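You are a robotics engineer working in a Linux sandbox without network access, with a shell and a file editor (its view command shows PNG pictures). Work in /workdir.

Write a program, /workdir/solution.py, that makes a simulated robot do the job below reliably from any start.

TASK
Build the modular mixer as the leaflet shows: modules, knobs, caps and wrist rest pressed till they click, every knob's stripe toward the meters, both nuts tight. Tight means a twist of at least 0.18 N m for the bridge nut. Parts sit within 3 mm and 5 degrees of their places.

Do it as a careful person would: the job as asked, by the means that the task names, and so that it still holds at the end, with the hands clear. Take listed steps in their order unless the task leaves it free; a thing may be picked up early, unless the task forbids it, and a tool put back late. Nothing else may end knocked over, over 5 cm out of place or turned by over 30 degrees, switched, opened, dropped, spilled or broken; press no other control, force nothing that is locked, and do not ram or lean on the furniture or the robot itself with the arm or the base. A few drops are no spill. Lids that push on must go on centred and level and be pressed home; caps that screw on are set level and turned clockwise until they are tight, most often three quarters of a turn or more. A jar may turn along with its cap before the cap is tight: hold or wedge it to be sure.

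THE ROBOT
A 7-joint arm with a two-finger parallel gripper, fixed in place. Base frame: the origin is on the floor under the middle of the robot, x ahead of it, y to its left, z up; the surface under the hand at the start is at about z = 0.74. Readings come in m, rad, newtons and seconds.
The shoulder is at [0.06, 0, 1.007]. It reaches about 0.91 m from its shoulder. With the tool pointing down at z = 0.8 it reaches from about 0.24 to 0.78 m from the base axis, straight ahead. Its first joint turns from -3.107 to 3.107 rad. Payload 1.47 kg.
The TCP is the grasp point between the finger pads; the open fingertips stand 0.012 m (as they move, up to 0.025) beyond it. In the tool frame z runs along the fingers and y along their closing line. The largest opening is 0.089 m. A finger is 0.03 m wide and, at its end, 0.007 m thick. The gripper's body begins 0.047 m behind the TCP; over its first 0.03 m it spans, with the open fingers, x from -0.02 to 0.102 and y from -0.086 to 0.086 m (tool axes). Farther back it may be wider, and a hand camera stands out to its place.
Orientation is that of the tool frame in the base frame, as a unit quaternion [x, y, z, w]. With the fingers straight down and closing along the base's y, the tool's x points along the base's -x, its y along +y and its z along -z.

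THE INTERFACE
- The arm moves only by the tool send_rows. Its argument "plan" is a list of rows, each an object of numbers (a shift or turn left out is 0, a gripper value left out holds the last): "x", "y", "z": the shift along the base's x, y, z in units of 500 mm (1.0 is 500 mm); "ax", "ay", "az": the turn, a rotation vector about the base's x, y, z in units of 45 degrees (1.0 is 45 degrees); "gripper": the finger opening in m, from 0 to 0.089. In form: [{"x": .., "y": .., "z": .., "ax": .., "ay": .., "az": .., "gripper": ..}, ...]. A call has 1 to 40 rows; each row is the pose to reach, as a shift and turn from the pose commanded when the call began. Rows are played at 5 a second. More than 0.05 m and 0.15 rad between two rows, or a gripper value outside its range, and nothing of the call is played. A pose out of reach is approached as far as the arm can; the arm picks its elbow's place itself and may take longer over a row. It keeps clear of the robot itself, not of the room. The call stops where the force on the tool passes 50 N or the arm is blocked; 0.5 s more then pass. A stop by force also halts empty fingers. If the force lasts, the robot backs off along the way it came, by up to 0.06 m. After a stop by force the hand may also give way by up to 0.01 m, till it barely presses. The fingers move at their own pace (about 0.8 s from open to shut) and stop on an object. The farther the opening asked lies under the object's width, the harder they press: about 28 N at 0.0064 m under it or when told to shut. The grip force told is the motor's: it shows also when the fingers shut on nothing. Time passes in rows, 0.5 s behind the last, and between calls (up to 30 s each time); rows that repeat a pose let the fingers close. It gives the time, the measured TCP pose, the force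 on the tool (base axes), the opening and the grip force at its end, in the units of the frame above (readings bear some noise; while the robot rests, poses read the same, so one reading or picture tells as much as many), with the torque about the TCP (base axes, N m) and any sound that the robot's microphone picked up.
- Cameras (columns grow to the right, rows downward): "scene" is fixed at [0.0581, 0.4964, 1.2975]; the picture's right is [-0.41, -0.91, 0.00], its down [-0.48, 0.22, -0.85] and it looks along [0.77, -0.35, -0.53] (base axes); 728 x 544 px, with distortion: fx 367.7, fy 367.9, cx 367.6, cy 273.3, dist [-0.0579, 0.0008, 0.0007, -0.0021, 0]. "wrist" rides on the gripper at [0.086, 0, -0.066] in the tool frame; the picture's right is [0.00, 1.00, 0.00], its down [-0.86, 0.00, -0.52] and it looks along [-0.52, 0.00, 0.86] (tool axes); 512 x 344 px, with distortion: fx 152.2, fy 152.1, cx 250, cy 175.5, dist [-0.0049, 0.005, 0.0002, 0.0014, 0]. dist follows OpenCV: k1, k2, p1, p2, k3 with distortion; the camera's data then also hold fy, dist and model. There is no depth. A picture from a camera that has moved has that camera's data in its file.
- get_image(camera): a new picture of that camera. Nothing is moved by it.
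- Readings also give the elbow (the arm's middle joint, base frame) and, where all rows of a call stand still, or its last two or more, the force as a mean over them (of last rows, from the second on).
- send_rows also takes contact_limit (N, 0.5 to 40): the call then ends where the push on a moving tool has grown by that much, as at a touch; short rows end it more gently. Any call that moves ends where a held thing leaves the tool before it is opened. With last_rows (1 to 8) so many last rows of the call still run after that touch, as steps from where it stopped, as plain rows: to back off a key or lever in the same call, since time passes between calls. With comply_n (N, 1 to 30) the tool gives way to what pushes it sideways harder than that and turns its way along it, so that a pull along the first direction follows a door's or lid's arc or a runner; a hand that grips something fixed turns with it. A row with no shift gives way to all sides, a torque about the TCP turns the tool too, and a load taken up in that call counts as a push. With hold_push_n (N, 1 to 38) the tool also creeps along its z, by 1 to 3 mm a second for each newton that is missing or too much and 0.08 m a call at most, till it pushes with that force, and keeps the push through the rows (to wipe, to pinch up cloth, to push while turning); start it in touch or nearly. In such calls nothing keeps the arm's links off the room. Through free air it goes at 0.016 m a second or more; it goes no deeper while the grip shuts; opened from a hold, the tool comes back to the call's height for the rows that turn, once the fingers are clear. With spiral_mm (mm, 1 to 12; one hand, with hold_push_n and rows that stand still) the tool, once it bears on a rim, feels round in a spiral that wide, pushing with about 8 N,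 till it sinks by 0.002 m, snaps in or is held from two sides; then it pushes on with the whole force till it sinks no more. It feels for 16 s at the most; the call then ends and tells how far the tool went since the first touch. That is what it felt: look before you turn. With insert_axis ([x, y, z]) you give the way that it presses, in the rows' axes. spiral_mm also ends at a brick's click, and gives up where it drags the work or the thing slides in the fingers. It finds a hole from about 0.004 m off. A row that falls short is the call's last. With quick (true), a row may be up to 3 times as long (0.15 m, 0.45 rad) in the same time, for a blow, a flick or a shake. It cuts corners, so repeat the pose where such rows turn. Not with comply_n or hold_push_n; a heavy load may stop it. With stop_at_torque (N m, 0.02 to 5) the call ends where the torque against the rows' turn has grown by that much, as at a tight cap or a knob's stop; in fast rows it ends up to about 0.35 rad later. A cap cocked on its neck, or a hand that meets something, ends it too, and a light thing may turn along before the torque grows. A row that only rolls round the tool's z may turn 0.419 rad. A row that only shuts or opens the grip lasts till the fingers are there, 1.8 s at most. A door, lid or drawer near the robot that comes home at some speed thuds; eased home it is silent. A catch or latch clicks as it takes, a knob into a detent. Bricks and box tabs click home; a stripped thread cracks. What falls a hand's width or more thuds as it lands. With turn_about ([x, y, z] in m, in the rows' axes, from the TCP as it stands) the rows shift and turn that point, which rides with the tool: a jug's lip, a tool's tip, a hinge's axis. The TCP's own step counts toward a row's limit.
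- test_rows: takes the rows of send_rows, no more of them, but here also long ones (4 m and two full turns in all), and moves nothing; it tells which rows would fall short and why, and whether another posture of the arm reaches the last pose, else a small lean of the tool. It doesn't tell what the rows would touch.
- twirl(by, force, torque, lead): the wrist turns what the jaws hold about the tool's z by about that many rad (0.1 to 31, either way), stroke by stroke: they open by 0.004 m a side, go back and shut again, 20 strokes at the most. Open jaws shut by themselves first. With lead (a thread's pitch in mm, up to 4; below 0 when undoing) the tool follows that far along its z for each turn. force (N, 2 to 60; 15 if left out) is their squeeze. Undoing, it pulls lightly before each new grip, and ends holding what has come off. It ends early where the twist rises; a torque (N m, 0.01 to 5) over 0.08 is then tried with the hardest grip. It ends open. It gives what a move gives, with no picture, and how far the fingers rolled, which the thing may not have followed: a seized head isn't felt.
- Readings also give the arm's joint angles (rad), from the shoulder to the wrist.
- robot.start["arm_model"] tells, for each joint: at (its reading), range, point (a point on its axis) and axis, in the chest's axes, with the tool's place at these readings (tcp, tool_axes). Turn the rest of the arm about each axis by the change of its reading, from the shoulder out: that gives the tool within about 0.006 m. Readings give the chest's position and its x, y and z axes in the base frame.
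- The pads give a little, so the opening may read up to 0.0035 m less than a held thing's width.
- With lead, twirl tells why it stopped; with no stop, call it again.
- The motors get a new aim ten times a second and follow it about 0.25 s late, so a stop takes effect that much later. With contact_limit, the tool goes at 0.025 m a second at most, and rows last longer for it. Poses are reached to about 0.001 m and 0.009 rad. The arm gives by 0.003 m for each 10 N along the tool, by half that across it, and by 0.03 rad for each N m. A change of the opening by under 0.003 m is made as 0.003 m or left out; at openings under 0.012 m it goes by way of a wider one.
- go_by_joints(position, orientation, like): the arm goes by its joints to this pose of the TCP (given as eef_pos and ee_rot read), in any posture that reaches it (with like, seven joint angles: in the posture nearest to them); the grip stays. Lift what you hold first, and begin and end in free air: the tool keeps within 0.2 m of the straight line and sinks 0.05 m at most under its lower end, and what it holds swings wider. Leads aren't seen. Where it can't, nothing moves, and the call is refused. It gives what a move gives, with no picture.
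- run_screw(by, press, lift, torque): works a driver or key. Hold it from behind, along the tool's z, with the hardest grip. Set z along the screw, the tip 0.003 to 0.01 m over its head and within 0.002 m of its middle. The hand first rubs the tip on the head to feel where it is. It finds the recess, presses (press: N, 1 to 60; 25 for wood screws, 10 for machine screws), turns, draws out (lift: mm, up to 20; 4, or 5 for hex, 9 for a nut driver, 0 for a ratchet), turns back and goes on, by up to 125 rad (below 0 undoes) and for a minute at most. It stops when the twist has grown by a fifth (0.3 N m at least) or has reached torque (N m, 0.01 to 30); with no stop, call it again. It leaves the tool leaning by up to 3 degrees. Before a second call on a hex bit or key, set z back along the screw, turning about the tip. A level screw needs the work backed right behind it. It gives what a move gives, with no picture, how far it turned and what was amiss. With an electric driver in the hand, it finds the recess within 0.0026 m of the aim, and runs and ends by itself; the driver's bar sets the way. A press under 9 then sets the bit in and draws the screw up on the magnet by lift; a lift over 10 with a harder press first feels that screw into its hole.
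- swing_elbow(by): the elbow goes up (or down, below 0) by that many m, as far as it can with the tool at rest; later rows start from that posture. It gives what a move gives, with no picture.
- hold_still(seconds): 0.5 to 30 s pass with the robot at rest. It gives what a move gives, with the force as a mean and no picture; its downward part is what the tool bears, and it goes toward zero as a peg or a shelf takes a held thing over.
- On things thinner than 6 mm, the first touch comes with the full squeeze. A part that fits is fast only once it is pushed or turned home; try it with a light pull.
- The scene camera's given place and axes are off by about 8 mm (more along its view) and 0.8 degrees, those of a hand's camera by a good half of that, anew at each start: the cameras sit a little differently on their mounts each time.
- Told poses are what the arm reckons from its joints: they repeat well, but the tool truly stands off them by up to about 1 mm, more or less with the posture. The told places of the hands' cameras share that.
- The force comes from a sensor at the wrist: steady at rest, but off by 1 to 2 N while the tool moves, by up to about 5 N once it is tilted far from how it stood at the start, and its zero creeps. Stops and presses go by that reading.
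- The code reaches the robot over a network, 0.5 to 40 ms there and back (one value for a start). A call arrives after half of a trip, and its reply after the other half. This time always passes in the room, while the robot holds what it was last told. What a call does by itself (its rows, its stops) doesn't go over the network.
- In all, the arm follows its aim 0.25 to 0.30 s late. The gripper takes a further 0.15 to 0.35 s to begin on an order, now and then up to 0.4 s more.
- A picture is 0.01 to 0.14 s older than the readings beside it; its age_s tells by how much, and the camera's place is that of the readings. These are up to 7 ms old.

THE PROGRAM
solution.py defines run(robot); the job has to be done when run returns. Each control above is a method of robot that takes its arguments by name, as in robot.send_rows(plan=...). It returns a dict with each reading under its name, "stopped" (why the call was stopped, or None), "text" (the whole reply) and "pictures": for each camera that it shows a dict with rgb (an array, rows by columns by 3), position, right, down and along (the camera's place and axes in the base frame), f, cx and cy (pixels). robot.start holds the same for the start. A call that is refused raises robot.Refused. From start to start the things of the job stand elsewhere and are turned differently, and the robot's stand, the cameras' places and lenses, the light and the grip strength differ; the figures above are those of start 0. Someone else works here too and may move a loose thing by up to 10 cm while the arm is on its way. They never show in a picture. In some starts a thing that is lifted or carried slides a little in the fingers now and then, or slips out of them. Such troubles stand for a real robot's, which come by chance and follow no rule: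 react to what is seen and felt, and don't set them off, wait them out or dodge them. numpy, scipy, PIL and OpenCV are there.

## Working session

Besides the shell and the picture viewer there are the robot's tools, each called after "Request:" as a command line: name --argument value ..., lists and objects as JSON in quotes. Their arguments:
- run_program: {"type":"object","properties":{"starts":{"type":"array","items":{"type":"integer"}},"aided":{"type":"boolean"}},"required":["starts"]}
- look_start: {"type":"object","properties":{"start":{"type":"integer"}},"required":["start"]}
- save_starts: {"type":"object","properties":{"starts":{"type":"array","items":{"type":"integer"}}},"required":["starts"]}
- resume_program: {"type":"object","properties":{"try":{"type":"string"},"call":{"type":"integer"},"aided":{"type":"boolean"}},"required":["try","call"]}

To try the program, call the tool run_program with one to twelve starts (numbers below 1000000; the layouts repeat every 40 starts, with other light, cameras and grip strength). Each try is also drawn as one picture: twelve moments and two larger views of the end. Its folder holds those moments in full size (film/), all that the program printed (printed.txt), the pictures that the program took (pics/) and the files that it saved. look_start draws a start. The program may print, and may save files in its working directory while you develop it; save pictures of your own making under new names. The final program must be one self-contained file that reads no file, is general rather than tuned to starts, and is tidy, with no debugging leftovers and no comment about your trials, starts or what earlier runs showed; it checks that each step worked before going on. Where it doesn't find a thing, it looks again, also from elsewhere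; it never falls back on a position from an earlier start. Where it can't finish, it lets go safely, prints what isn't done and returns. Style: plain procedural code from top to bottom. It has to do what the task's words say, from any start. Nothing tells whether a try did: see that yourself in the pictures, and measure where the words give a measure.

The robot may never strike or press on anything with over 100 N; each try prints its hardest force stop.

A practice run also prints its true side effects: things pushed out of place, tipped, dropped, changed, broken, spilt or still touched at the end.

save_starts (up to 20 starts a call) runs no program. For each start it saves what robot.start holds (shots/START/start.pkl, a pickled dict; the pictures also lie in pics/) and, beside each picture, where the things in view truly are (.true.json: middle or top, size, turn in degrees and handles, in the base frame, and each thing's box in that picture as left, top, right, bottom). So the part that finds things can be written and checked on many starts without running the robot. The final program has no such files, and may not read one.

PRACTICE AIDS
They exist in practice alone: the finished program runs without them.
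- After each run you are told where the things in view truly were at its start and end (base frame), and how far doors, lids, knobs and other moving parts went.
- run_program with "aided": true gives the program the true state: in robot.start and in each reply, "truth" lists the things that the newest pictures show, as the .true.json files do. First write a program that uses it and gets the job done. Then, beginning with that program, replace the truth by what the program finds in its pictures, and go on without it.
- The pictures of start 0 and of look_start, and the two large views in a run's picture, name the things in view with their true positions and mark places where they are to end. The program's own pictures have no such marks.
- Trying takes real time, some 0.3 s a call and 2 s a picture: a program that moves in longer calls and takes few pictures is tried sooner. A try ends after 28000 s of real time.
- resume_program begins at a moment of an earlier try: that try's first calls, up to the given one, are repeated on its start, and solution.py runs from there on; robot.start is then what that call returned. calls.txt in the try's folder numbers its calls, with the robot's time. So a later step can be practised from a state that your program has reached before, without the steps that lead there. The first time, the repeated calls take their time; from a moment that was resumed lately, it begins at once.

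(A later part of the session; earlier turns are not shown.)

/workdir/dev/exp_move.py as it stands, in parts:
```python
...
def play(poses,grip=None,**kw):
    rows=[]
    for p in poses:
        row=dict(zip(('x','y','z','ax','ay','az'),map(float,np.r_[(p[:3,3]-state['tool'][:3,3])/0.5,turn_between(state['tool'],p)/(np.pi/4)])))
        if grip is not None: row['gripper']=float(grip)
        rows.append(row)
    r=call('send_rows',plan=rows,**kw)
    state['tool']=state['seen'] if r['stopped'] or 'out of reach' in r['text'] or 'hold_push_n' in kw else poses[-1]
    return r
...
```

Request:
resume_program --try "007_start6" --call 30

```text
start 6: the program ran to its end; ended at 109 s after 49 calls; force stops 1, the hardest at 50 N; side effects: none; picture: runs/008_start6/film.png
truly, at the start (base frame, m): mixer frame middle [0.478, 0.0, 0.783], turned -90.0 degrees; meter bridge middle [0.653, -0.315, 0.755], turned -177.0 degrees; microphone module middle [0.565, 0.341, 0.768], turned -95.0 degrees; guitar module middle [0.472, 0.183, 0.761], turned -98.0 degrees; line module middle [0.511, 0.452, 0.761], turned -101.0 degrees; master module middle [0.505, 0.26, 0.768], turned -90.0 degrees; push-on knob middle [0.479, -0.229, 0.749], turned 91.0 degrees; push-on knob middle [0.451, -0.356, 0.749], turned -68.0 degrees; push-on knob middle [0.67, -0.097, 0.749], turned -10.0 degrees; push-on knob middle [0.641, -0.035, 0.749], turned -89.0 degrees; push-on knob middle [0.359, -0.486, 0.749], turned -151.0 degrees; push-on knob middle [0.29, -0.245, 0.749], turned 137.0 degrees; push-on knob middle [0.429, -0.542, 0.749], turned 90.0 degrees; push-on knob middle [0.42, -0.221, 0.749], turned -121.0 degrees; fader cap middle [0.625, -0.23, 0.748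], turned -44.0 degrees; fader cap middle [0.334, -0.189, 0.748], turned -47.0 degrees
truly, at the end (base frame, m): mixer frame middle [0.478, 0.0, 0.783], turned -90.0 degrees; meter bridge middle [0.653, -0.315, 0.755], turned -177.0 degrees; microphone module middle [0.475, 0.066, 0.776], turned -90.0 degrees; guitar module middle [0.472, 0.183, 0.761], turned -98.0 degrees; line module middle [0.511, 0.452, 0.761], turned -101.0 degrees; master module middle [0.475, -0.066, 0.776], turned -90.0 degrees; push-on knob middle [0.479, -0.229, 0.749], turned 91.0 degrees; push-on knob middle [0.451, -0.356, 0.749], turned -68.0 degrees; push-on knob middle [0.67, -0.097, 0.749], turned -10.0 degrees; push-on knob middle [0.641, -0.035, 0.749], turned -89.0 degrees; push-on knob middle [0.359, -0.486, 0.749], turned -151.0 degrees; push-on knob middle [0.29, -0.245, 0.749], turned 137.0 degrees; push-on knob middle [0.429, -0.542, 0.749], turned 90.0 degrees; push-on knob middle [0.42, -0.221, 0.749], turned -121.0 degrees; fader cap middle [0.625, -0.23, 0.748], turned -44.0 degrees; fader cap middle [0.334, -0.189, 0.748], turned -47.0 degrees
```

```bash
cd /workdir/runs/008*; cut -c1-260 log.txt | sed 's/send_rows//; s/mean force/mf/'
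```

```text
31   t46.5 p[0.472, 0.0666, 0.8135] F[-4.3, -0.7, 7.6] T[-0.04, 0.04, 0.01] w0.0079 g28.1 ['mf: [-4.33, -0.68, 7.71]', 'heard: snap']
32   t47.8 p[0.472, 0.0667, 0.8123] F[-4.6, -1.1, 8.9] T[0.02, 0.11, -0.01] w0.0079 g28.5 ['mf: [-4.42, -0.96, 8.64]']
33   t49.1 p[0.472, 0.0666, 0.8122] F[-5.9, -1.4, 11.5] T[0.04, 0.13, -0.01] w0.0079 g28.2 ['mf: [-5.79, -1.36, 11.46]']
34   t50.5 p[0.472, 0.0665, 0.8122] F[-7.9, -1.9, 15.9] T[0.09, 0.18, 0.0] w0.0079 g27.7 ['mf: [-7.98, -1.92, 15.97]']
35   t51.8 p[0.472, 0.0665, 0.8122] F[-8.9, -2.0, 18.1] T[0.07, 0.21, 0.0] w0.0079 g28.1 ['mf: [-8.94, -2.06, 18.14]']
36   t53.2 p[0.4721, 0.0665, 0.8122] F[-11.1, -2.4, 22.6] T[0.06, 0.25, -0.01] w0.0079 g28.1 ['mf: [-11.13, -2.39, 22.68]']
37   t54.5 p[0.4721, 0.0665, 0.8122] F[-12.1, -2.6, 24.9] T[0.07, 0.29, 0.01] w0.0079 g27.6 ['mf: [-12.11, -2.6, 24.83]']
38   t55.9 p[0.4721, 0.0666, 0.8121] F[-14.2, -2.9, 29.2] T[0.03, 0.33, 0.0] w0.0079 g28.1 ['mf: [-14.22, -2.89, 29.25]']
39   t57.2 p[0.4721, 0.0666, 0.812] F[-15.2, -2.8, 31.2] T[-0.03, 0.34, -0.01] w0.0079 g27.4 ['mf: [-15.17, -2.86, 31.25]']
40   t58.2 p[0.4721, 0.0666, 0.8112] F[-1.4, -0.5, 1.1] T[-0.1, -0.06, -0.1] w0.0079 g28.0 ['stops so far: 1, the hardest at 50 N', 'stopped in row 3: the force on the tool passed its limit at 50 N (the readings are from after the stop); the commanded
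41   t59.5 p[0.4722, 0.0666, 0.8112] F[-4.5, -0.4, 3.5] T[0.13, 0.0, 0.11] w0.0079 g28.0 ['mf: [-4.2, -0.64, 3.43]', 'stops so far: 1, the hardest at 50 N']
42   t60.8 p[0.4722, 0.0667, 0.8111] F[-4.1, -2.4, 5.5] T[-0.19, 0.02, -0.11] w0.0079 g27.8 ['mf: [-4.17, -1.66, 5.07]', 'stops so far: 1, the hardest at 50 N']
43   t62.8 p[0.4721, 0.0667, 0.8111] F[0.3, -0.1, 0.1] T[0.0, 0.03, -0.01] w0.0216 g0.0 ['mf: [0.16, -0.03, -0.25]', 'stops so far: 1, the hardest at 50 N']
44   t64.0 p[0.4724, 0.0665, 0.8592] F[0.1, 0.0, -0.3] T[0.02, 0.01, 0.0] w0.0595 g0.1 ['stops so far: 1, the hardest at 50 N']
45 look mice cam-cmd (0.1 -1.1 0.8 | -0.0 0.1 -0.1) seen-cmd (0.1 -0.3 -0.0 | -0.0 0.1 -0.1)
seated (-65.4 -2.0 6.9 | 0.2 -2.2 0.2) 0.8222309577329685
46   t65.0 p[0.4727, 0.0662, 0.9005] F[0.5, -0.3, 0.0] T[0.05, 0.06, 0.0] w0.0595 g0.0 ['stops so far: 1, the hardest at 50 N']
47   t66.5 p[0.5036, 0.2608, 0.8992] F[0.2, -0.1, 0.0] T[0.01, 0.01, 0.0] w0.0696 g0.1 ['stops so far: 1, the hardest at 50 N']
48   t67.6 p[0.5032, 0.26, 0.8542] F[0.1, -0.2, 0.1] T[0.03, 0.02, 0.01] w0.0696 g0.1 ['stops so far: 1, the hardest at 50 N']
49 look mastera cam-cmd (0.1 -1.4 0.9 | -0.1 0.2 -0.0) seen-cmd (0.0 -0.7 0.5 | -0.2 0.2 -0.1)
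fit master (505.9 259.6 740.0 | -89.8 0.0 0.0) 0.7778787732507889
50   t69.1 p[0.5022, 0.2598, 0.8348] F[0.2, -0.1, 0.2] T[0.03, 0.02, 0.0] w0.0216 g0.0 ['mf: [0.2, -0.06, -0.15]', 'stops so far: 1, the hardest at 50 N']
51   t70.7 p[0.5019, 0.2596, 0.8049] F[0.1, -0.2, 0.2] T[0.04, 0.02, 0.0] w0.0216 g0.1 ['stops so far: 1, the hardest at 50 N']
52   t72.6 p[0.5019, 0.2596, 0.805] F[0.4, -0.2, 0.2] T[0.04, 0.03, -0.02] w0.0079 g28.0 ['mf: [0.28, -0.24, 0.2]', 'stops so far: 1, the hardest at 50 N']
53   t73.9 p[0.5018, 0.2595, 0.8548] F[0.1, -0.3, 0.0] T[0.05, 0.03, 0.0] w0.0 g22.2 ['stops so far: 1, the hardest at 50 N', 'stopped in row 5: the held thing left the tool; the commanded pose is now the measured one']
SLIP
54   t76.3 p[0.5019, 0.2597, 0.8549] F[0.1, -0.2, 0.0] T[0.03, 0.02, -0.01] w0.0701 g0.1 ['mf: [0.07, -0.14, 0.06]', 'stops so far: 1, the hardest at 50 N']
55 look masters cam-cmd (-0.2 -0.7 0.4 | -0.0 0.0 -0.0) seen-cmd (-0.2 -0.1 -0.1 | 0.0 0.0 0.0)
56   t77.3 p[0.5013, 0.2594, 0.9003] F[0.2, -0.3, -0.2] T[0.05, 0.05, -0.01] w0.0701 g0.0 ['stops so far: 1, the hardest at 50 N']
57   t78.2 p[0.5046, 0.2606, 0.8992] F[-0.2, -0.2, -0.2] T[0.05, -0.01, -0.01] w0.0701 g0.1 ['stops so far: 1, the hardest at 50 N']
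58   t79.3 p[0.5039, 0.2602, 0.8544] F[0.2, -0.2, 0.1] T[0.04, 0.04, 0.0] w0.0701 g0.0 ['stops so far: 1, the hardest at 50 N']
59 look mastera cam-cmd (-0.2 -0.1 0.9 | -0.2 0.0 -0.1) seen-cmd (0.1 0.7 0.2 | -0.2 0.0 -0.0)
fit master (507.7 260.6 740.0 | -89.6 0.0 0.0) 0.7661222743942496
60   t81.3 p[0.5043, 0.2605, 0.8361] F[-0.1, -0.1, 0.1] T[0.04, -0.01, -0.02] w0.0216 g0.1 ['mf: [-0.01, -0.14, -0.09]', 'stops so far: 1, the hardest at 50 N']
61   t82.9 p[0.5044, 0.2606, 0.8055] F[-0.1, -0.2, 0.0] T[0.04, -0.02, 0.0] w0.0216 g0.1 ['stops so far: 1, the hardest at 50 N']
62   t84.6 p[0.5043, 0.2607, 0.8055] F[-0.4, -0.2, -0.1] T[0.05, -0.02, 0.0] w0.0079 g27.7 ['mf: [-0.33, -0.23, 0.02]', 'stops so far: 1, the hardest at 50 N']
63   t86.4 p[0.5042, 0.2607, 0.8557] F[0.0, -0.2, -2.4] T[0.05, 0.02, -0.02] w0.0079 g28.4 ['mf: [-0.1, -0.26, -2.35]', 'stops so far: 1, the hardest at 50 N']
64 look masterb cam-cmd (0.1 -0.3 -0.5 | 0.3 0.0 -0.1) seen-cmd (-0.1 0.5 -1.0 | 0.3 -0.0 -0.2)
inhand (-0.4 0.2 0.5 | -0.1 0.0 0.1) 0.8630379326012577
65   t87.4 p[0.504, 0.2602, 0.9009] F[-0.1, -0.3, -2.6] T[0.04, -0.01, -0.02] w0.0079 g27.8 ['stops so far: 1, the hardest at 50 N']
66   t89.8 p[0.4717, -0.0674, 0.9015] F[-0.1, -0.1, -2.4] T[0.04, -0.01, -0.01] w0.0079 g27.9 ['stops so far: 1, the hardest at 50 N']
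67   t90.7 p[0.4717, -0.0663, 0.8635] F[0.1, -0.2, -2.4] T[0.04, 0.02, -0.02] w0.0079 g27.8 ['stops so far: 1, the hardest at 50 N']
68 look masterc cam-cmd (-0.2 -0.6 -0.3 | 0.3 -0.0 0.1) seen-cmd (-0.3 0.3 -0.9 | 0.3 -0.1 0.1)
inhand (0.0 -0.0 0.0 | -0.0 -0.1 -0.0) 0.7946451323654431
frame (477.9 -0.3 740.0 | -90.0 -0.0 0.0) 0.8255191539802652
69   t92.1 p[0.4716, -0.0668, 0.853] F[0.2, -0.3, -2.5] T[0.05, 0.03, -0.01] w0.0079 g27.8 ['stops so far: 1, the hardest at 50 N']
70  {'contact_limit': 5} t95.3 p[0.472, -0.0666, 0.8322] F[1.2, 0.5, -3.6] T[0.07, -0.08, 0.01] w0.0079 g27.8 ['stops so far: 1, the hardest at 50 N', "stopped in row 13: the force on the tool changed by as much as was asked; the commanded pose now li
seat z 0.8125972618029889
71 look masterd cam-cmd (-0.1 -0.6 0.7 | -0.0 0.1 0.0) seen-cmd (0.0 0.0 0.0 | 0.0 0.0 0.0)
inhand (0.2 0.0 -0.0 | 0.1 -0.1 0.1) 0.6719836285660221
72  {'hold_push_n': 4} t97.9 p[0.472, -0.0667, 0.8313] F[0.3, 2.3, 1.5] T[0.17, -0.04, -0.01] w0.0079 g28.1 ['mf: [0.1, 2.15, 1.45]', 'stops so far: 1, the hardest at 50 N']
73  {'hold_push_n': 8} t100.5 p[0.472, -0.0667, 0.8308] F[-1.7, 2.6, 5.6] T[0.18, 0.0, -0.01] w0.0079 g27.6 ['mf: [-1.56, 2.48, 5.31]', 'stops so far: 1, the hardest at 50 N']
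74  {'hold_push_n': 16} t103.0 p[0.4718, -0.0667, 0.8156] F[-3.0, 2.3, 7.6] T[0.18, 0.03, 0.0] w0.0079 g28.1 ['mf: [-2.99, 2.58, 7.42]', 'stops so far: 1, the hardest at 50 N']
75  {'hold_push_n': 25} t105.6 p[0.4722, -0.0664, 0.8125] F[-9.8, 3.7, 22.3] T[0.04, 0.24, -0.02] w0.0079 g28.2 ['mf: [-9.21, 3.58, 20.86]', 'heard: snap', 'stops so far: 1, the hardest at 50 N']
76 look mastere cam-cmd (0.1 -0.5 0.3 | -0.1 0.1 -0.0) seen-cmd (0.0 0.0 0.0 | 0.0 0.0 0.0)
inhand (-2.4 0.0 -0.1 | -0.1 2.7 -0.1) 0.7171413056073379
77   t108.1 p[0.4722, -0.0664, 0.8125] F[0.1, -0.3, 0.1] T[0.06, 0.02, 0.0] w0.0216 g0.0 ['mf: [0.17, -0.17, -0.26]', 'stops so far: 1, the hardest at 50 N']
78   t109.2 p[0.4715, -0.0673, 0.8514] F[0.0, -0.3, -0.1] T[0.04, 0.01, -0.01] w0.0595 g0.1 ['stops so far: 1, the hardest at 50 N']
79 look masterf cam-cmd (0.8 -0.1 11.7 | -0.1 0.1 -0.1) seen-cmd (0.9 0.7 11.1 | 0.0 -0.1 -0.1)
seated (67.6 -3.0 8.1 | 0.6 -3.1 -0.5) 0.7570389902368477
```

```bash
cd /workdir; ls; ls dev runs; wc -l dev/*.py
```

```text
dev
pics
runs
shots
solution.py
start0
v
dev:
core_fit.py
core_models.py
d6.npy
devtools.py
e1.py
e2.py
e_common.py
exp_move.py
lib0.py
m1.py
m2.py
m3.py
m4.py
m5.py
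m6.py
m7.py
mk.sh
mont.py
mount6.npy
t1.py
t2.py
t3.py
vis.py

runs:
002_start1
004_start6
005_start6
006_start6
007_start6
008_start6
  222 dev/core_fit.py
  166 dev/core_models.py
   50 dev/devtools.py
   37 dev/e1.py
   23 dev/e2.py
   24 dev/e_common.py
   70 dev/exp_move.py
   58 dev/lib0.py
    5 dev/m1.py
   38 dev/m2.py
    5 dev/m3.py
    8 dev/m4.py
   10 dev/m5.py
   21 dev/m6.py
   15 dev/m7.py
   17 dev/mont.py
   12 dev/t1.py
   23 dev/t2.py
   18 dev/t3.py
   59 dev/vis.py
  881 total
```

```bash
cd /workdir/dev; cat core_models.py core_fit.py
```

```text
import cv2
import numpy as np
from scipy import ndimage
from scipy.spatial.transform import Rotation

TABLE = 0.74
MM = 0.001
UP = np.array([0.0, 0.0, 1.0])
BAYS = {"mic": -66, "guitar": -22, "line": 22, "master": 66}

state = {}
things = []


# ---------------------------------------------------------------- poses

def pose(position=(0, 0, 0), turn=(0, 0, 0)):
    """A 4 x 4 pose from a position and a rotation vector or matrix."""
    out = np.eye(4)
    turn = np.asarray(turn, float)
    out[:3, :3] = turn if turn.ndim == 2 else cv2.Rodrigues(turn)[0]
    out[:3, 3] = position
    return out


def inverse(a):
    return pose(-a[:3, :3].T @ a[:3, 3], a[:3, :3].T)


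def apply(a, points):
    return points @ a[:3, :3].T + a[:3, 3]


def shifted(a, by):
    return pose(a[:3, 3] + by, a[:3, :3])


def turn_between(a, b):
    return Rotation.from_matrix(b[:3, :3] @ a[:3, :3].T).as_rotvec()


def heading(v):
    return np.arctan2(v[1], v[0])


def wrap(angle):
    return (angle + np.pi) % (2 * np.pi) - np.pi


def flat(x, y, yaw, z=TABLE):
    return pose((x, y, z), (0, 0, yaw))


def local(x, y, z):
    return pose(np.array([x, y, z]) * MM)


# ---------------------------------------------------------------- the parts, in mm

def line(a, b, gap, n1=(0, 0, 0), n2=(0, 0, 0)):
    """Edge samples: point, direction and the normals of the two faces that meet there."""
    a, b = np.array(a, float), np.array(b, float)
    length = np.linalg.norm(b - a)
    n = max(1, int(round(length / gap)))
    return [np.r_[(a + (b - a) * (i + 0.5) / n) * MM, (b - a) / length, n1, n2] for i in range(n)]


def outline(x0, x1, y0, y1, z, gap):
    c = [(x0, y0, z), (x1, y0, z), (x1, y1, z), (x0, y1, z)]
    return sum((line(c[i - 1], c[i], gap) for i in range(4)), [])


def box_edges(box, gap, cut=0.0):
    out, eye = [], np.eye(3)
    for i, j, k in ((0, 1, 2), (1, 2, 0), (2, 0, 1)):
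        for sj in (0, 1):
            for sk in (0, 1):
                a = eye[j] * (box[2 * j + sj] + cut * (1 - 2 * sj)) + eye[k] * (box[2 * k + sk] + cut * (1 - 2 * sk))
                if box[2 * i + 1] - box[2 * i] > 4:
                    out += line(a + eye[i] * (box[2 * i] + 1 + 3 * cut), a + eye[i] * (box[2 * i + 1] - 1 - 3 * cut),
                                gap, eye[j] * (2 * sj - 1), eye[k] * (2 * sk - 1))
    return out


def ring(x, y, z, radius, count, face=0):
    out = []
    for a in np.arange(count) * 2 * np.pi / count:
        r = np.array([np.cos(a), np.sin(a), 0])
        out.append(np.r_[(np.array([x, y, z]) + radius * r) * MM, np.cross(UP, r), face * UP, abs(face) * r])
    return out


def model(boxes, edges, cones=(), hides=None):
    """boxes: the part's solid; cones: (x, y, z0, r0, z1, r1) whose flanks show as edges."""
    boxes = np.array(boxes, float) * MM
    low, high = boxes[:, 0::2].min(0), boxes[:, 1::2].max(0)
    return {"boxes": boxes, "hides": boxes if hides is None else np.array(hides, float) * MM,
            "edges": np.array(edges), "cones": np.array(cones, float).reshape(-1, 6) * MM,
            "middle": (low + high) / 2, "half": (high - low) / 2}


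def make_models():
    walls = [(-116.5, -89.5, -123, 123, 0, 41), (89.5, 116.5, -123, 123, 0, 41),
             (-116.5, -105, -123, 123, 0, 45), (105, 116.5, -123, 123, 0, 45),
             (-105, 105, -122, -83, 0, 41), (-105, 105, 79, 122, 0, 41),
             (-105, 105, -122, -97.5, 0, 45), (-105, 105, 93.5, 122, 0, 45), (-105, 105, -122, 122, 0, 6)]
    walls += [(x - 1, x + 1, -83, 79, 0, 37) for x in (-44, 0, 44)]
    edges = []
    for s in (-1, 1):
        walls += [(s * 88 - 3, s * 88 + 3, 103, 109, 45, 85), (s * 70 - 2.5, s * 70 + 2.5, -109.5, -104.5, 45, 53)]
        edges += line((s * 116.5, -117, 44.1), (s * 116.5, 117, 44.1), 7, UP, (s, 0, 0))
        edges += line((s * 116.5, -117, 0.7), (s * 116.5, 117, 0.7), 10, -UP, (s, 0, 0))
        edges += line((-102, s * 121.6, 0), (102, s * 121.6, 0), 10, -UP, (0, s, 0))
        edges += line((s * 105, -120, 45), (s * 105, -99, 45), 4) + line((s * 105, 95, 45), (s * 105, 120, 45), 4)
        edges += line((-102, s * 121.6, 45), (102, s * 121.6, 45), 6, UP, (0, s, 0))
        edges += line((s * 89.5, -78, 41), (s * 89.5, 75, 41), 7)
        edges += line((-85, s * 81 - 2, 41), (85, s * 81 - 2, 41), 7)
    for x in BAYS.values():
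        edges += outline(x - 12, x + 12, 60.5, 65.7, 19, 6)
    frame = model(walls, edges, [(s * 88, 106.7, 50, 2.7, 82, 2.7) for s in (-1, 1)])

    plate, tab, stem = (-21.4, 21.4, -94.6, 94.6, 34.2, 37), (-11.8, 11.8, -6, 0, 37, 56.5), (-1.5, 1.5, -62, -54, 37, 47)
    cans = [(-19.9, 19.9, -79.3, 50, 0.2, 34), (-19.9, 19.9, 50, 79.3, 12.6, 34)]
    edges = box_edges(plate, 4) + box_edges(tab, 3) + box_edges(stem, 3) + box_edges(cans[0], 6) + box_edges(cans[1], 5)
    edges += outline(-1.8, 1.8, -80, -25, 37, 6) + ring(0, 62, 38, 5.3, 10) + ring(0, 28, 38, 5.3, 10)
    module = model([plate, tab, stem, *cans] + [(-2.5, 2.5, y - 2.5, y + 2.5, 37, 49) for y in (28, 62)], edges,
                   [(0, y, 40, 2.5, 48, 2.5) for y in (28, 62)])

    body = (-103.5, 103.5, -17.7, 17.7, 0, 30)
    edges = box_edges(body, 5)
    for s in (-1, 1):
        edges += outline(s * 32.3 - 30.2, s * 32.3 + 30.2, -15.3, 10.8, 30, 5) + ring(s * 87.5, 3.5, 30, 3.7, 10)
    bridge = model([body], edges)

    body = (-102, 102, -14, 14, 0, 16)
    rest = model([body], box_edges(body, 3.5, 0.6))

    edges = ring(0, 0, 17.8, 8.1, 24) + ring(0, 0, 0, 9.5, 20, -1)
    edges += line((-1.2, 0.5, 18), (-1.2, 8.5, 18), 1) + line((1.2, 0.5, 18), (1.2, 8.5, 18), 1)
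    knob = model([(-9, 9, -9, 9, 0, 18)], edges, [(0, 0, 1, 9.5, 16, 8.7)], [(-6, 6, -6, 6, 0, 18)])

    body = (-8, 8, -12, 12, 0, 16)
    cap = model([body], box_edges(body, 2, 0.45) + outline(-6, 6, -1, 1, 16, 2))

    edges = ring(0, 0, 16, 12, 28) + ring(0, 0, 16, 3, 12)
    nut = model([(-12, 12, -12, 12, 0, 16)], edges, [(0, 0, 5, 12, 15, 12)], [(-8.5, 8.5, -8.5, 8.5, 0, 16)])
    return {"frame": frame, "module": module, "bridge": bridge, "rest": rest, "knob": knob, "cap": cap, "nut": nut}


MODELS = make_models()


def fingertip(width):
    """How far the fingertips stand beyond the TCP at this opening."""
    return float(np.interp(width, [0, 0.02, 0.04, 0.06, 0.075, 0.089], [24.5, 25, 24.1, 20.9, 17.2, 12.3])) * MM


def hand_boxes(width):
    """The fingers and the gripper's body as boxes in the tool frame."""
    tip, w = fingertip(width), width / 2
    boxes = [(-0.04, 0.04, -0.056, 0.056, -0.16, -0.047)]
    for a, b, z0, z1 in ((0, 0.007, -0.018, 0), (0, 0.012, -0.043, -0.018), (0, 0.022, -0.055, -0.043),
                         (0, 0.047, -0.09, -0.055)):
        boxes += [(-0.015, 0.015, w + a, w + b, tip + z0, tip + z1), (-0.015, 0.015, -w - b, -w - a, tip + z0, tip + z1)]
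    return np.array(boxes)


# ---------------------------------------------------------------- pictures

CAMERA_MOUNT = pose((0.0865, 0, -0.066), np.array([[0, -0.8558, -0.5173], [1, 0, 0], [0, -0.5173, 0.8558]]))


def make_shot(picture, width=None):
    """A picture with its camera; a hand camera's picture comes with the finger opening."""
    u, _, v = np.linalg.svd(np.column_stack([picture["right"], picture["down"], picture["along"]]))
    told = pose(picture["position"], u @ v)
    shot = {"rgb": np.float32(picture["rgb"]), "told": told, "width": width, "dist": np.array(picture["dist"], float),
            "k": np.array([[picture["f"], 0, picture["cx"]], [0, picture["fy"], picture["cy"]], [0, 0, 1]], float)}
    if width is not None:
        shot["tool"] = told @ inverse(CAMERA_MOUNT)
    return shot


def camera(shot):
    return shot["told"] @ state["mount"] if "tool" in shot else shot["told"]


def project(shot, points):
    """Pixels of points in the base frame; points out of the camera's sight land far off the picture."""
    p = apply(inverse(camera(shot)), points)
    z = np.maximum(p[..., 2], 1e-3)
    x, y = p[..., 0] / z, p[..., 1] / z
    r = np.minimum(x * x + y * y, 5.0 if "tool" in shot else 2.5)
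    k1, k2, p1, p2, k3 = shot["dist"]
    s = 1 + r * (k1 + r * (k2 + r * k3))
    u = np.stack([x * s + 2 * p1 * x * y + p2 * (r + 2 * x * x), y * s + 2 * p2 * x * y + p1 * (r + 2 * y * y)], -1)
    return np.where(p[..., 2:] > 0.01, u * shot["k"][[0, 1], [0, 1]] + shot["k"][:2, 2], -1e4)


def in_picture(shot, pixels, margin=3):
    size = np.array(shot["rgb"].shape[1::-1])
    return np.all((pixels > margin) & (pixels < size - 1 - margin), -1)


def sample(image, pixels):
    grid = np.float32(np.clip(pixels, -1e4, 1e4)).reshape(len(pixels), -1, 2)
    out = cv2.remap(image, grid[..., 0], grid[..., 1], cv2.INTER_CUBIC, borderMode=cv2.BORDER_REPLICATE)
    return out.reshape(pixels.shape[:-1] + image.shape[2:])


def behind(boxes, place, eye, points, grow):
    """Which points the boxes hide from the eye."""
    back = inverse(place)
    start = apply(back, eye)
    way = apply(back, points) - start
    way[np.abs(way) < 1e-9] = 1e-9
    t0 = (boxes[:, None, 0::2] - grow - start) / way
    t1 = (boxes[:, None, 1::2] + grow - start) / way
    enter, leave = np.minimum(t0, t1).max(2), np.maximum(t0, t1).min(2)
    return np.any((enter < leave) & (enter < 1) & (leave > 0), 0)


def place_in(thing, shot):
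    """Where a thing stood when the picture was taken."""
    return shot["tool"] @ thing["grip"] if "grip" in thing and "tool" in shot else thing["pose"]


def visible(shot, points, own=None):
    eye = camera(shot)[:3, 3]
    seen = in_picture(shot, project(shot, points))
    if "tool" in shot:
        seen &= ~behind(hand_boxes(shot["width"]), shot["tool"], eye, points, 0.0 if own and "grip" in own else 0.0015)
    for other in things:
        if other is not own and other.get("pose") is not None and (own is None or other.get("as") is not own.get("as", 0)):
            place = place_in(other, shot)
            if np.linalg.norm(place[:2, 3] - points[0, :2]) < 0.45:
                seen &= ~behind(MODELS[other["kind"]]["hides"], place, eye, points, -0.0006)
    if own is not None:
        seen &= ~behind(MODELS[own["kind"]]["hides"], place_in(own, shot), eye, points, -0.0007)
    return seen


# ---------------------------------------------------------------- fitting a part to its edges

def edge_points(thing, shot):
    """The model's edge samples that this picture shows: points and directions in the base frame."""
    shape, place = MODELS[thing["kind"]], place_in(thing, shot)
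    eye = apply(inverse(place), camera(shot)[:3, 3])
    e = shape["edges"]
    sight = eye - e[:, :3]
    e = e[np.sum(sight * e[:, 6:9], 1) * np.sum(sight * e[:, 9:], 1) <= 0][:, :6]
    for x, y, z0, r0, z1, r1 in shape["cones"]:
        away = np.hypot(eye[0] - x, eye[1] - y)
        lean = (r0 + (r1 - r0) * (eye[2] - z0) / (z1 - z0)) / max(away, 1e-6)
        if abs(lean) < 0.6:
            for a in heading(eye - (x, y, 0)) + np.arccos(lean) * np.array([-1, 1]):
                p, q = np.array([[x + r * np.cos(a), y + r * np.sin(a), z] for z, r in ((z0, r0), (z1, r1))])
                e = np.vstack([e, np.array(line(p / MM, q / MM, 3))[:, :6]])
    points, ways = apply(place, e[:, :3]), e[:, 3:] @ place[:3, :3].T
    seen = visible(shot, points, thing)
    return points[seen], ways[seen]


def edge_profiles(thing, shot, pixels_out):
    """For each visible sample: edge strength across it, and its pixel shift for a shift of the point."""
    points, ways = edge_points(thing, shot)
    at = project(shot, points)
    slope = np.stack([project(shot, points + 1e-4 * axis) - at for axis in np.eye(3)], -1) / 1e-4
    along = np.einsum("nij,nj->ni", slope, ways)
    length = np.linalg.norm(along, axis=1)
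    keep = length > 0.2 * np.linalg.norm(slope, axis=(1, 2))
    points, at, slope, along = points[keep], at[keep], slope[keep], along[keep] / length[keep, None]
    if not len(points):
        return points, np.zeros((0, 3)), np.zeros((0, 8 * pixels_out + 1))
    across = along[:, ::-1] * (-1, 1)
    offsets = np.arange(-4 * pixels_out - 3, 4 * pixels_out + 4) / 4
    spread = (-0.7, 0, 0.7) if MODELS[thing["kind"]]["half"].max() < 0.02 else (-2, -1, 0, 1, 2)
    values = np.mean([sample(shot["rgb"], (at + s * along)[:, None] + offsets[:, None] * across[:, None])
                      for s in spread], 0)
    level = ndimage.uniform_filter1d(values.mean(2), 33, axis=1, mode="nearest")[:, 3:-3] + 25
    strength = np.linalg.norm(values[:, 6:] - values[:, :-6], axis=2) / level
    return points, np.einsum("ni,nij->nj", across, slope), strength


def edge_shifts(strength, radius):
    """Offset in pixels of the best edge near each sample, and how much it counts."""
    middle = strength.shape[1] // 2
    offsets = (np.arange(strength.shape[1]) - middle) / 4
    peak = np.zeros(strength.shape, bool)
    peak[:, 1:-1] = (strength[:, 1:-1] >= strength[:, :-2]) & (strength[:, 1:-1] > strength[:, 2:])
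    worth = strength ** 2 / (strength ** 2 + 0.15 ** 2)
    merit = peak * np.sqrt(strength) * worth * np.exp(-0.5 * (offsets / radius) ** 2)
    best = np.clip(merit.argmax(1), 1, len(offsets) - 2)
    rows = np.arange(len(best))
    a, b, c = strength[rows, best - 1], strength[rows, best], strength[rows, best + 1]
    fine = np.clip(0.5 * (a - c) / np.minimum(a - 2 * b + c, -1e-9), -0.5, 0.5)
    return offsets[best] + fine / 4, worth[rows, best] * peak[rows, best]


def pose_slopes(points, gain, centre, axes):
    return np.hstack([gain @ axes, np.cross(points - centre, gain) @ axes])


def pivot(thing, shot):
    """The point and the axes that a thing's corrections refer to: the base's, or the tool's if it is held."""
    place = place_in(thing, shot)
    if "grip" in thing:
        return apply(shot["tool"], np.array([0, 0, 0.018])), shot["tool"][:3, :3]
    return apply(place, MODELS[thing["kind"]]["middle"]), np.eye(3)


def correct(thing, shot, step):
    centre, axes = pivot(thing, shot)
    change = pose(centre + axes @ step[:3], axes @ step[3:]) @ pose(-centre)
    moved = change @ place_in(thing, shot)
    if "grip" in thing:
        thing["grip"] = inverse(shot["tool"]) @ moved
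    thing["pose"] = moved


def search(thing, shots, spans):
    """Move a thing to where its edges match best; spans maps an axis (0 to 5) to how far to look."""
    size = MODELS[thing["kind"]]["half"].max()
    slopes, tables, out = [], [], 1
    for shot in shots:
        distance = np.linalg.norm(camera(shot)[:3, 3] - place_in(thing, shot)[:3, 3])
        reach = sum((v if i < 3 else v * size) ** 2 for i, v in spans.items()) ** 0.5
        out = max(out, int(min(40, 1.5 * reach * shot["k"][0, 0] / distance + 3)))
    for shot in shots:
        points, gain, strength = edge_profiles(thing, shot, out)
        slopes.append(pose_slopes(points, gain, *pivot(thing, shot))[:, list(spans)])
        tables.append(strength / (strength + 0.25))
    slopes, table = np.vstack(slopes), np.vstack(tables)
    if len(table) < 8:
        return
    pick = np.linspace(0, len(table) - 1, min(len(table), 400)).astype(int)
    slopes, table = slopes[pick], ndimage.uniform_filter1d(table[pick], 3, axis=1)
    counts = [int(np.clip(v * np.percentile(np.abs(s), 85) / 0.9, 1, 14)) for v, s in zip(spans.values(), slopes.T)]
    grid = np.stack(np.meshgrid(*[np.linspace(-v, v, 2 * n + 1) for v, n in zip(spans.values(), counts)]), -1)
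    grid = grid.reshape(-1, len(spans))
    scores = np.concatenate([
        table[np.arange(len(table)), np.clip(np.rint(4 * (part @ slopes.T + out)).astype(int), 0, 8 * out)].mean(1)
        for part in np.array_split(grid, len(grid) // 2000 + 1)])
    step = np.zeros(6)
    step[list(spans)] = grid[np.argmax(scores * (1 - 0.03 * np.sum((grid / list(spans.values())) ** 2, 1)))]
    correct(thing, shots[0], step)


def refine(group, shots, freedom, mount=False):
    """Least squares on the edges of the things, and of the camera's mount if asked; sets each thing's match."""
    freedom = np.maximum(np.tile(freedom, len(group)), 1e-7)
    widths = np.r_[freedom, [0.004] * 3 + [0.008] * 3 if mount else [1e-7] * 6]
    total = np.zeros(len(widths))
    for radius in (1.5, 1.0, 0.7, 0.6):
        normal, pull = np.diag(widths ** -2.0), -total / widths ** 2
        for i, thing in enumerate(group):
            found, count = 0.0, 0
            for shot in shots:
                points, gain, strength = edge_profiles(thing, shot, 3)
                if not len(points):
                    continue
                offsets, worth = edge_shifts(strength, radius)
                slopes = np.zeros((len(points), len(widths)))
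                slopes[:, 6 * i:6 * i + 6] = pose_slopes(points, gain, *pivot(thing, shot))
                slopes[:, -6:] = -pose_slopes(points, gain, camera(shot)[:3, 3], camera(shot)[:3, :3])
                weight = worth / (1 + (offsets / radius) ** 2) ** 2 / 0.5 ** 2
                normal += slopes.T @ (slopes * weight[:, None])
                pull += slopes.T @ (weight * offsets)
                found += np.sum(worth * np.exp(-0.5 * (offsets / 0.7) ** 2))
                count += len(points)
            thing["match"] = found / max(count, 0.25 * len(MODELS[thing["kind"]]["edges"]))
        step = np.linalg.solve(normal, pull)
        total += step
        for i, thing in enumerate(group):
            correct(thing, shots[0], step[6 * i:6 * i + 6])
        if mount:
            state["mount"] = state["mount"] @ pose(step[-6:-3], step[-3:])


ON_TABLE = (0.005, 0.005, 0, 0, 0, 0.1)


def fit_lying(thing, shots, span, turn):
    """Fit a thing that rests on a level surface."""
    search(thing, shots, {0: span, 1: span, 5: turn} if turn else {0: span, 1: span})
    refine([thing], shots, ON_TABLE)
    return thing["match"]
```

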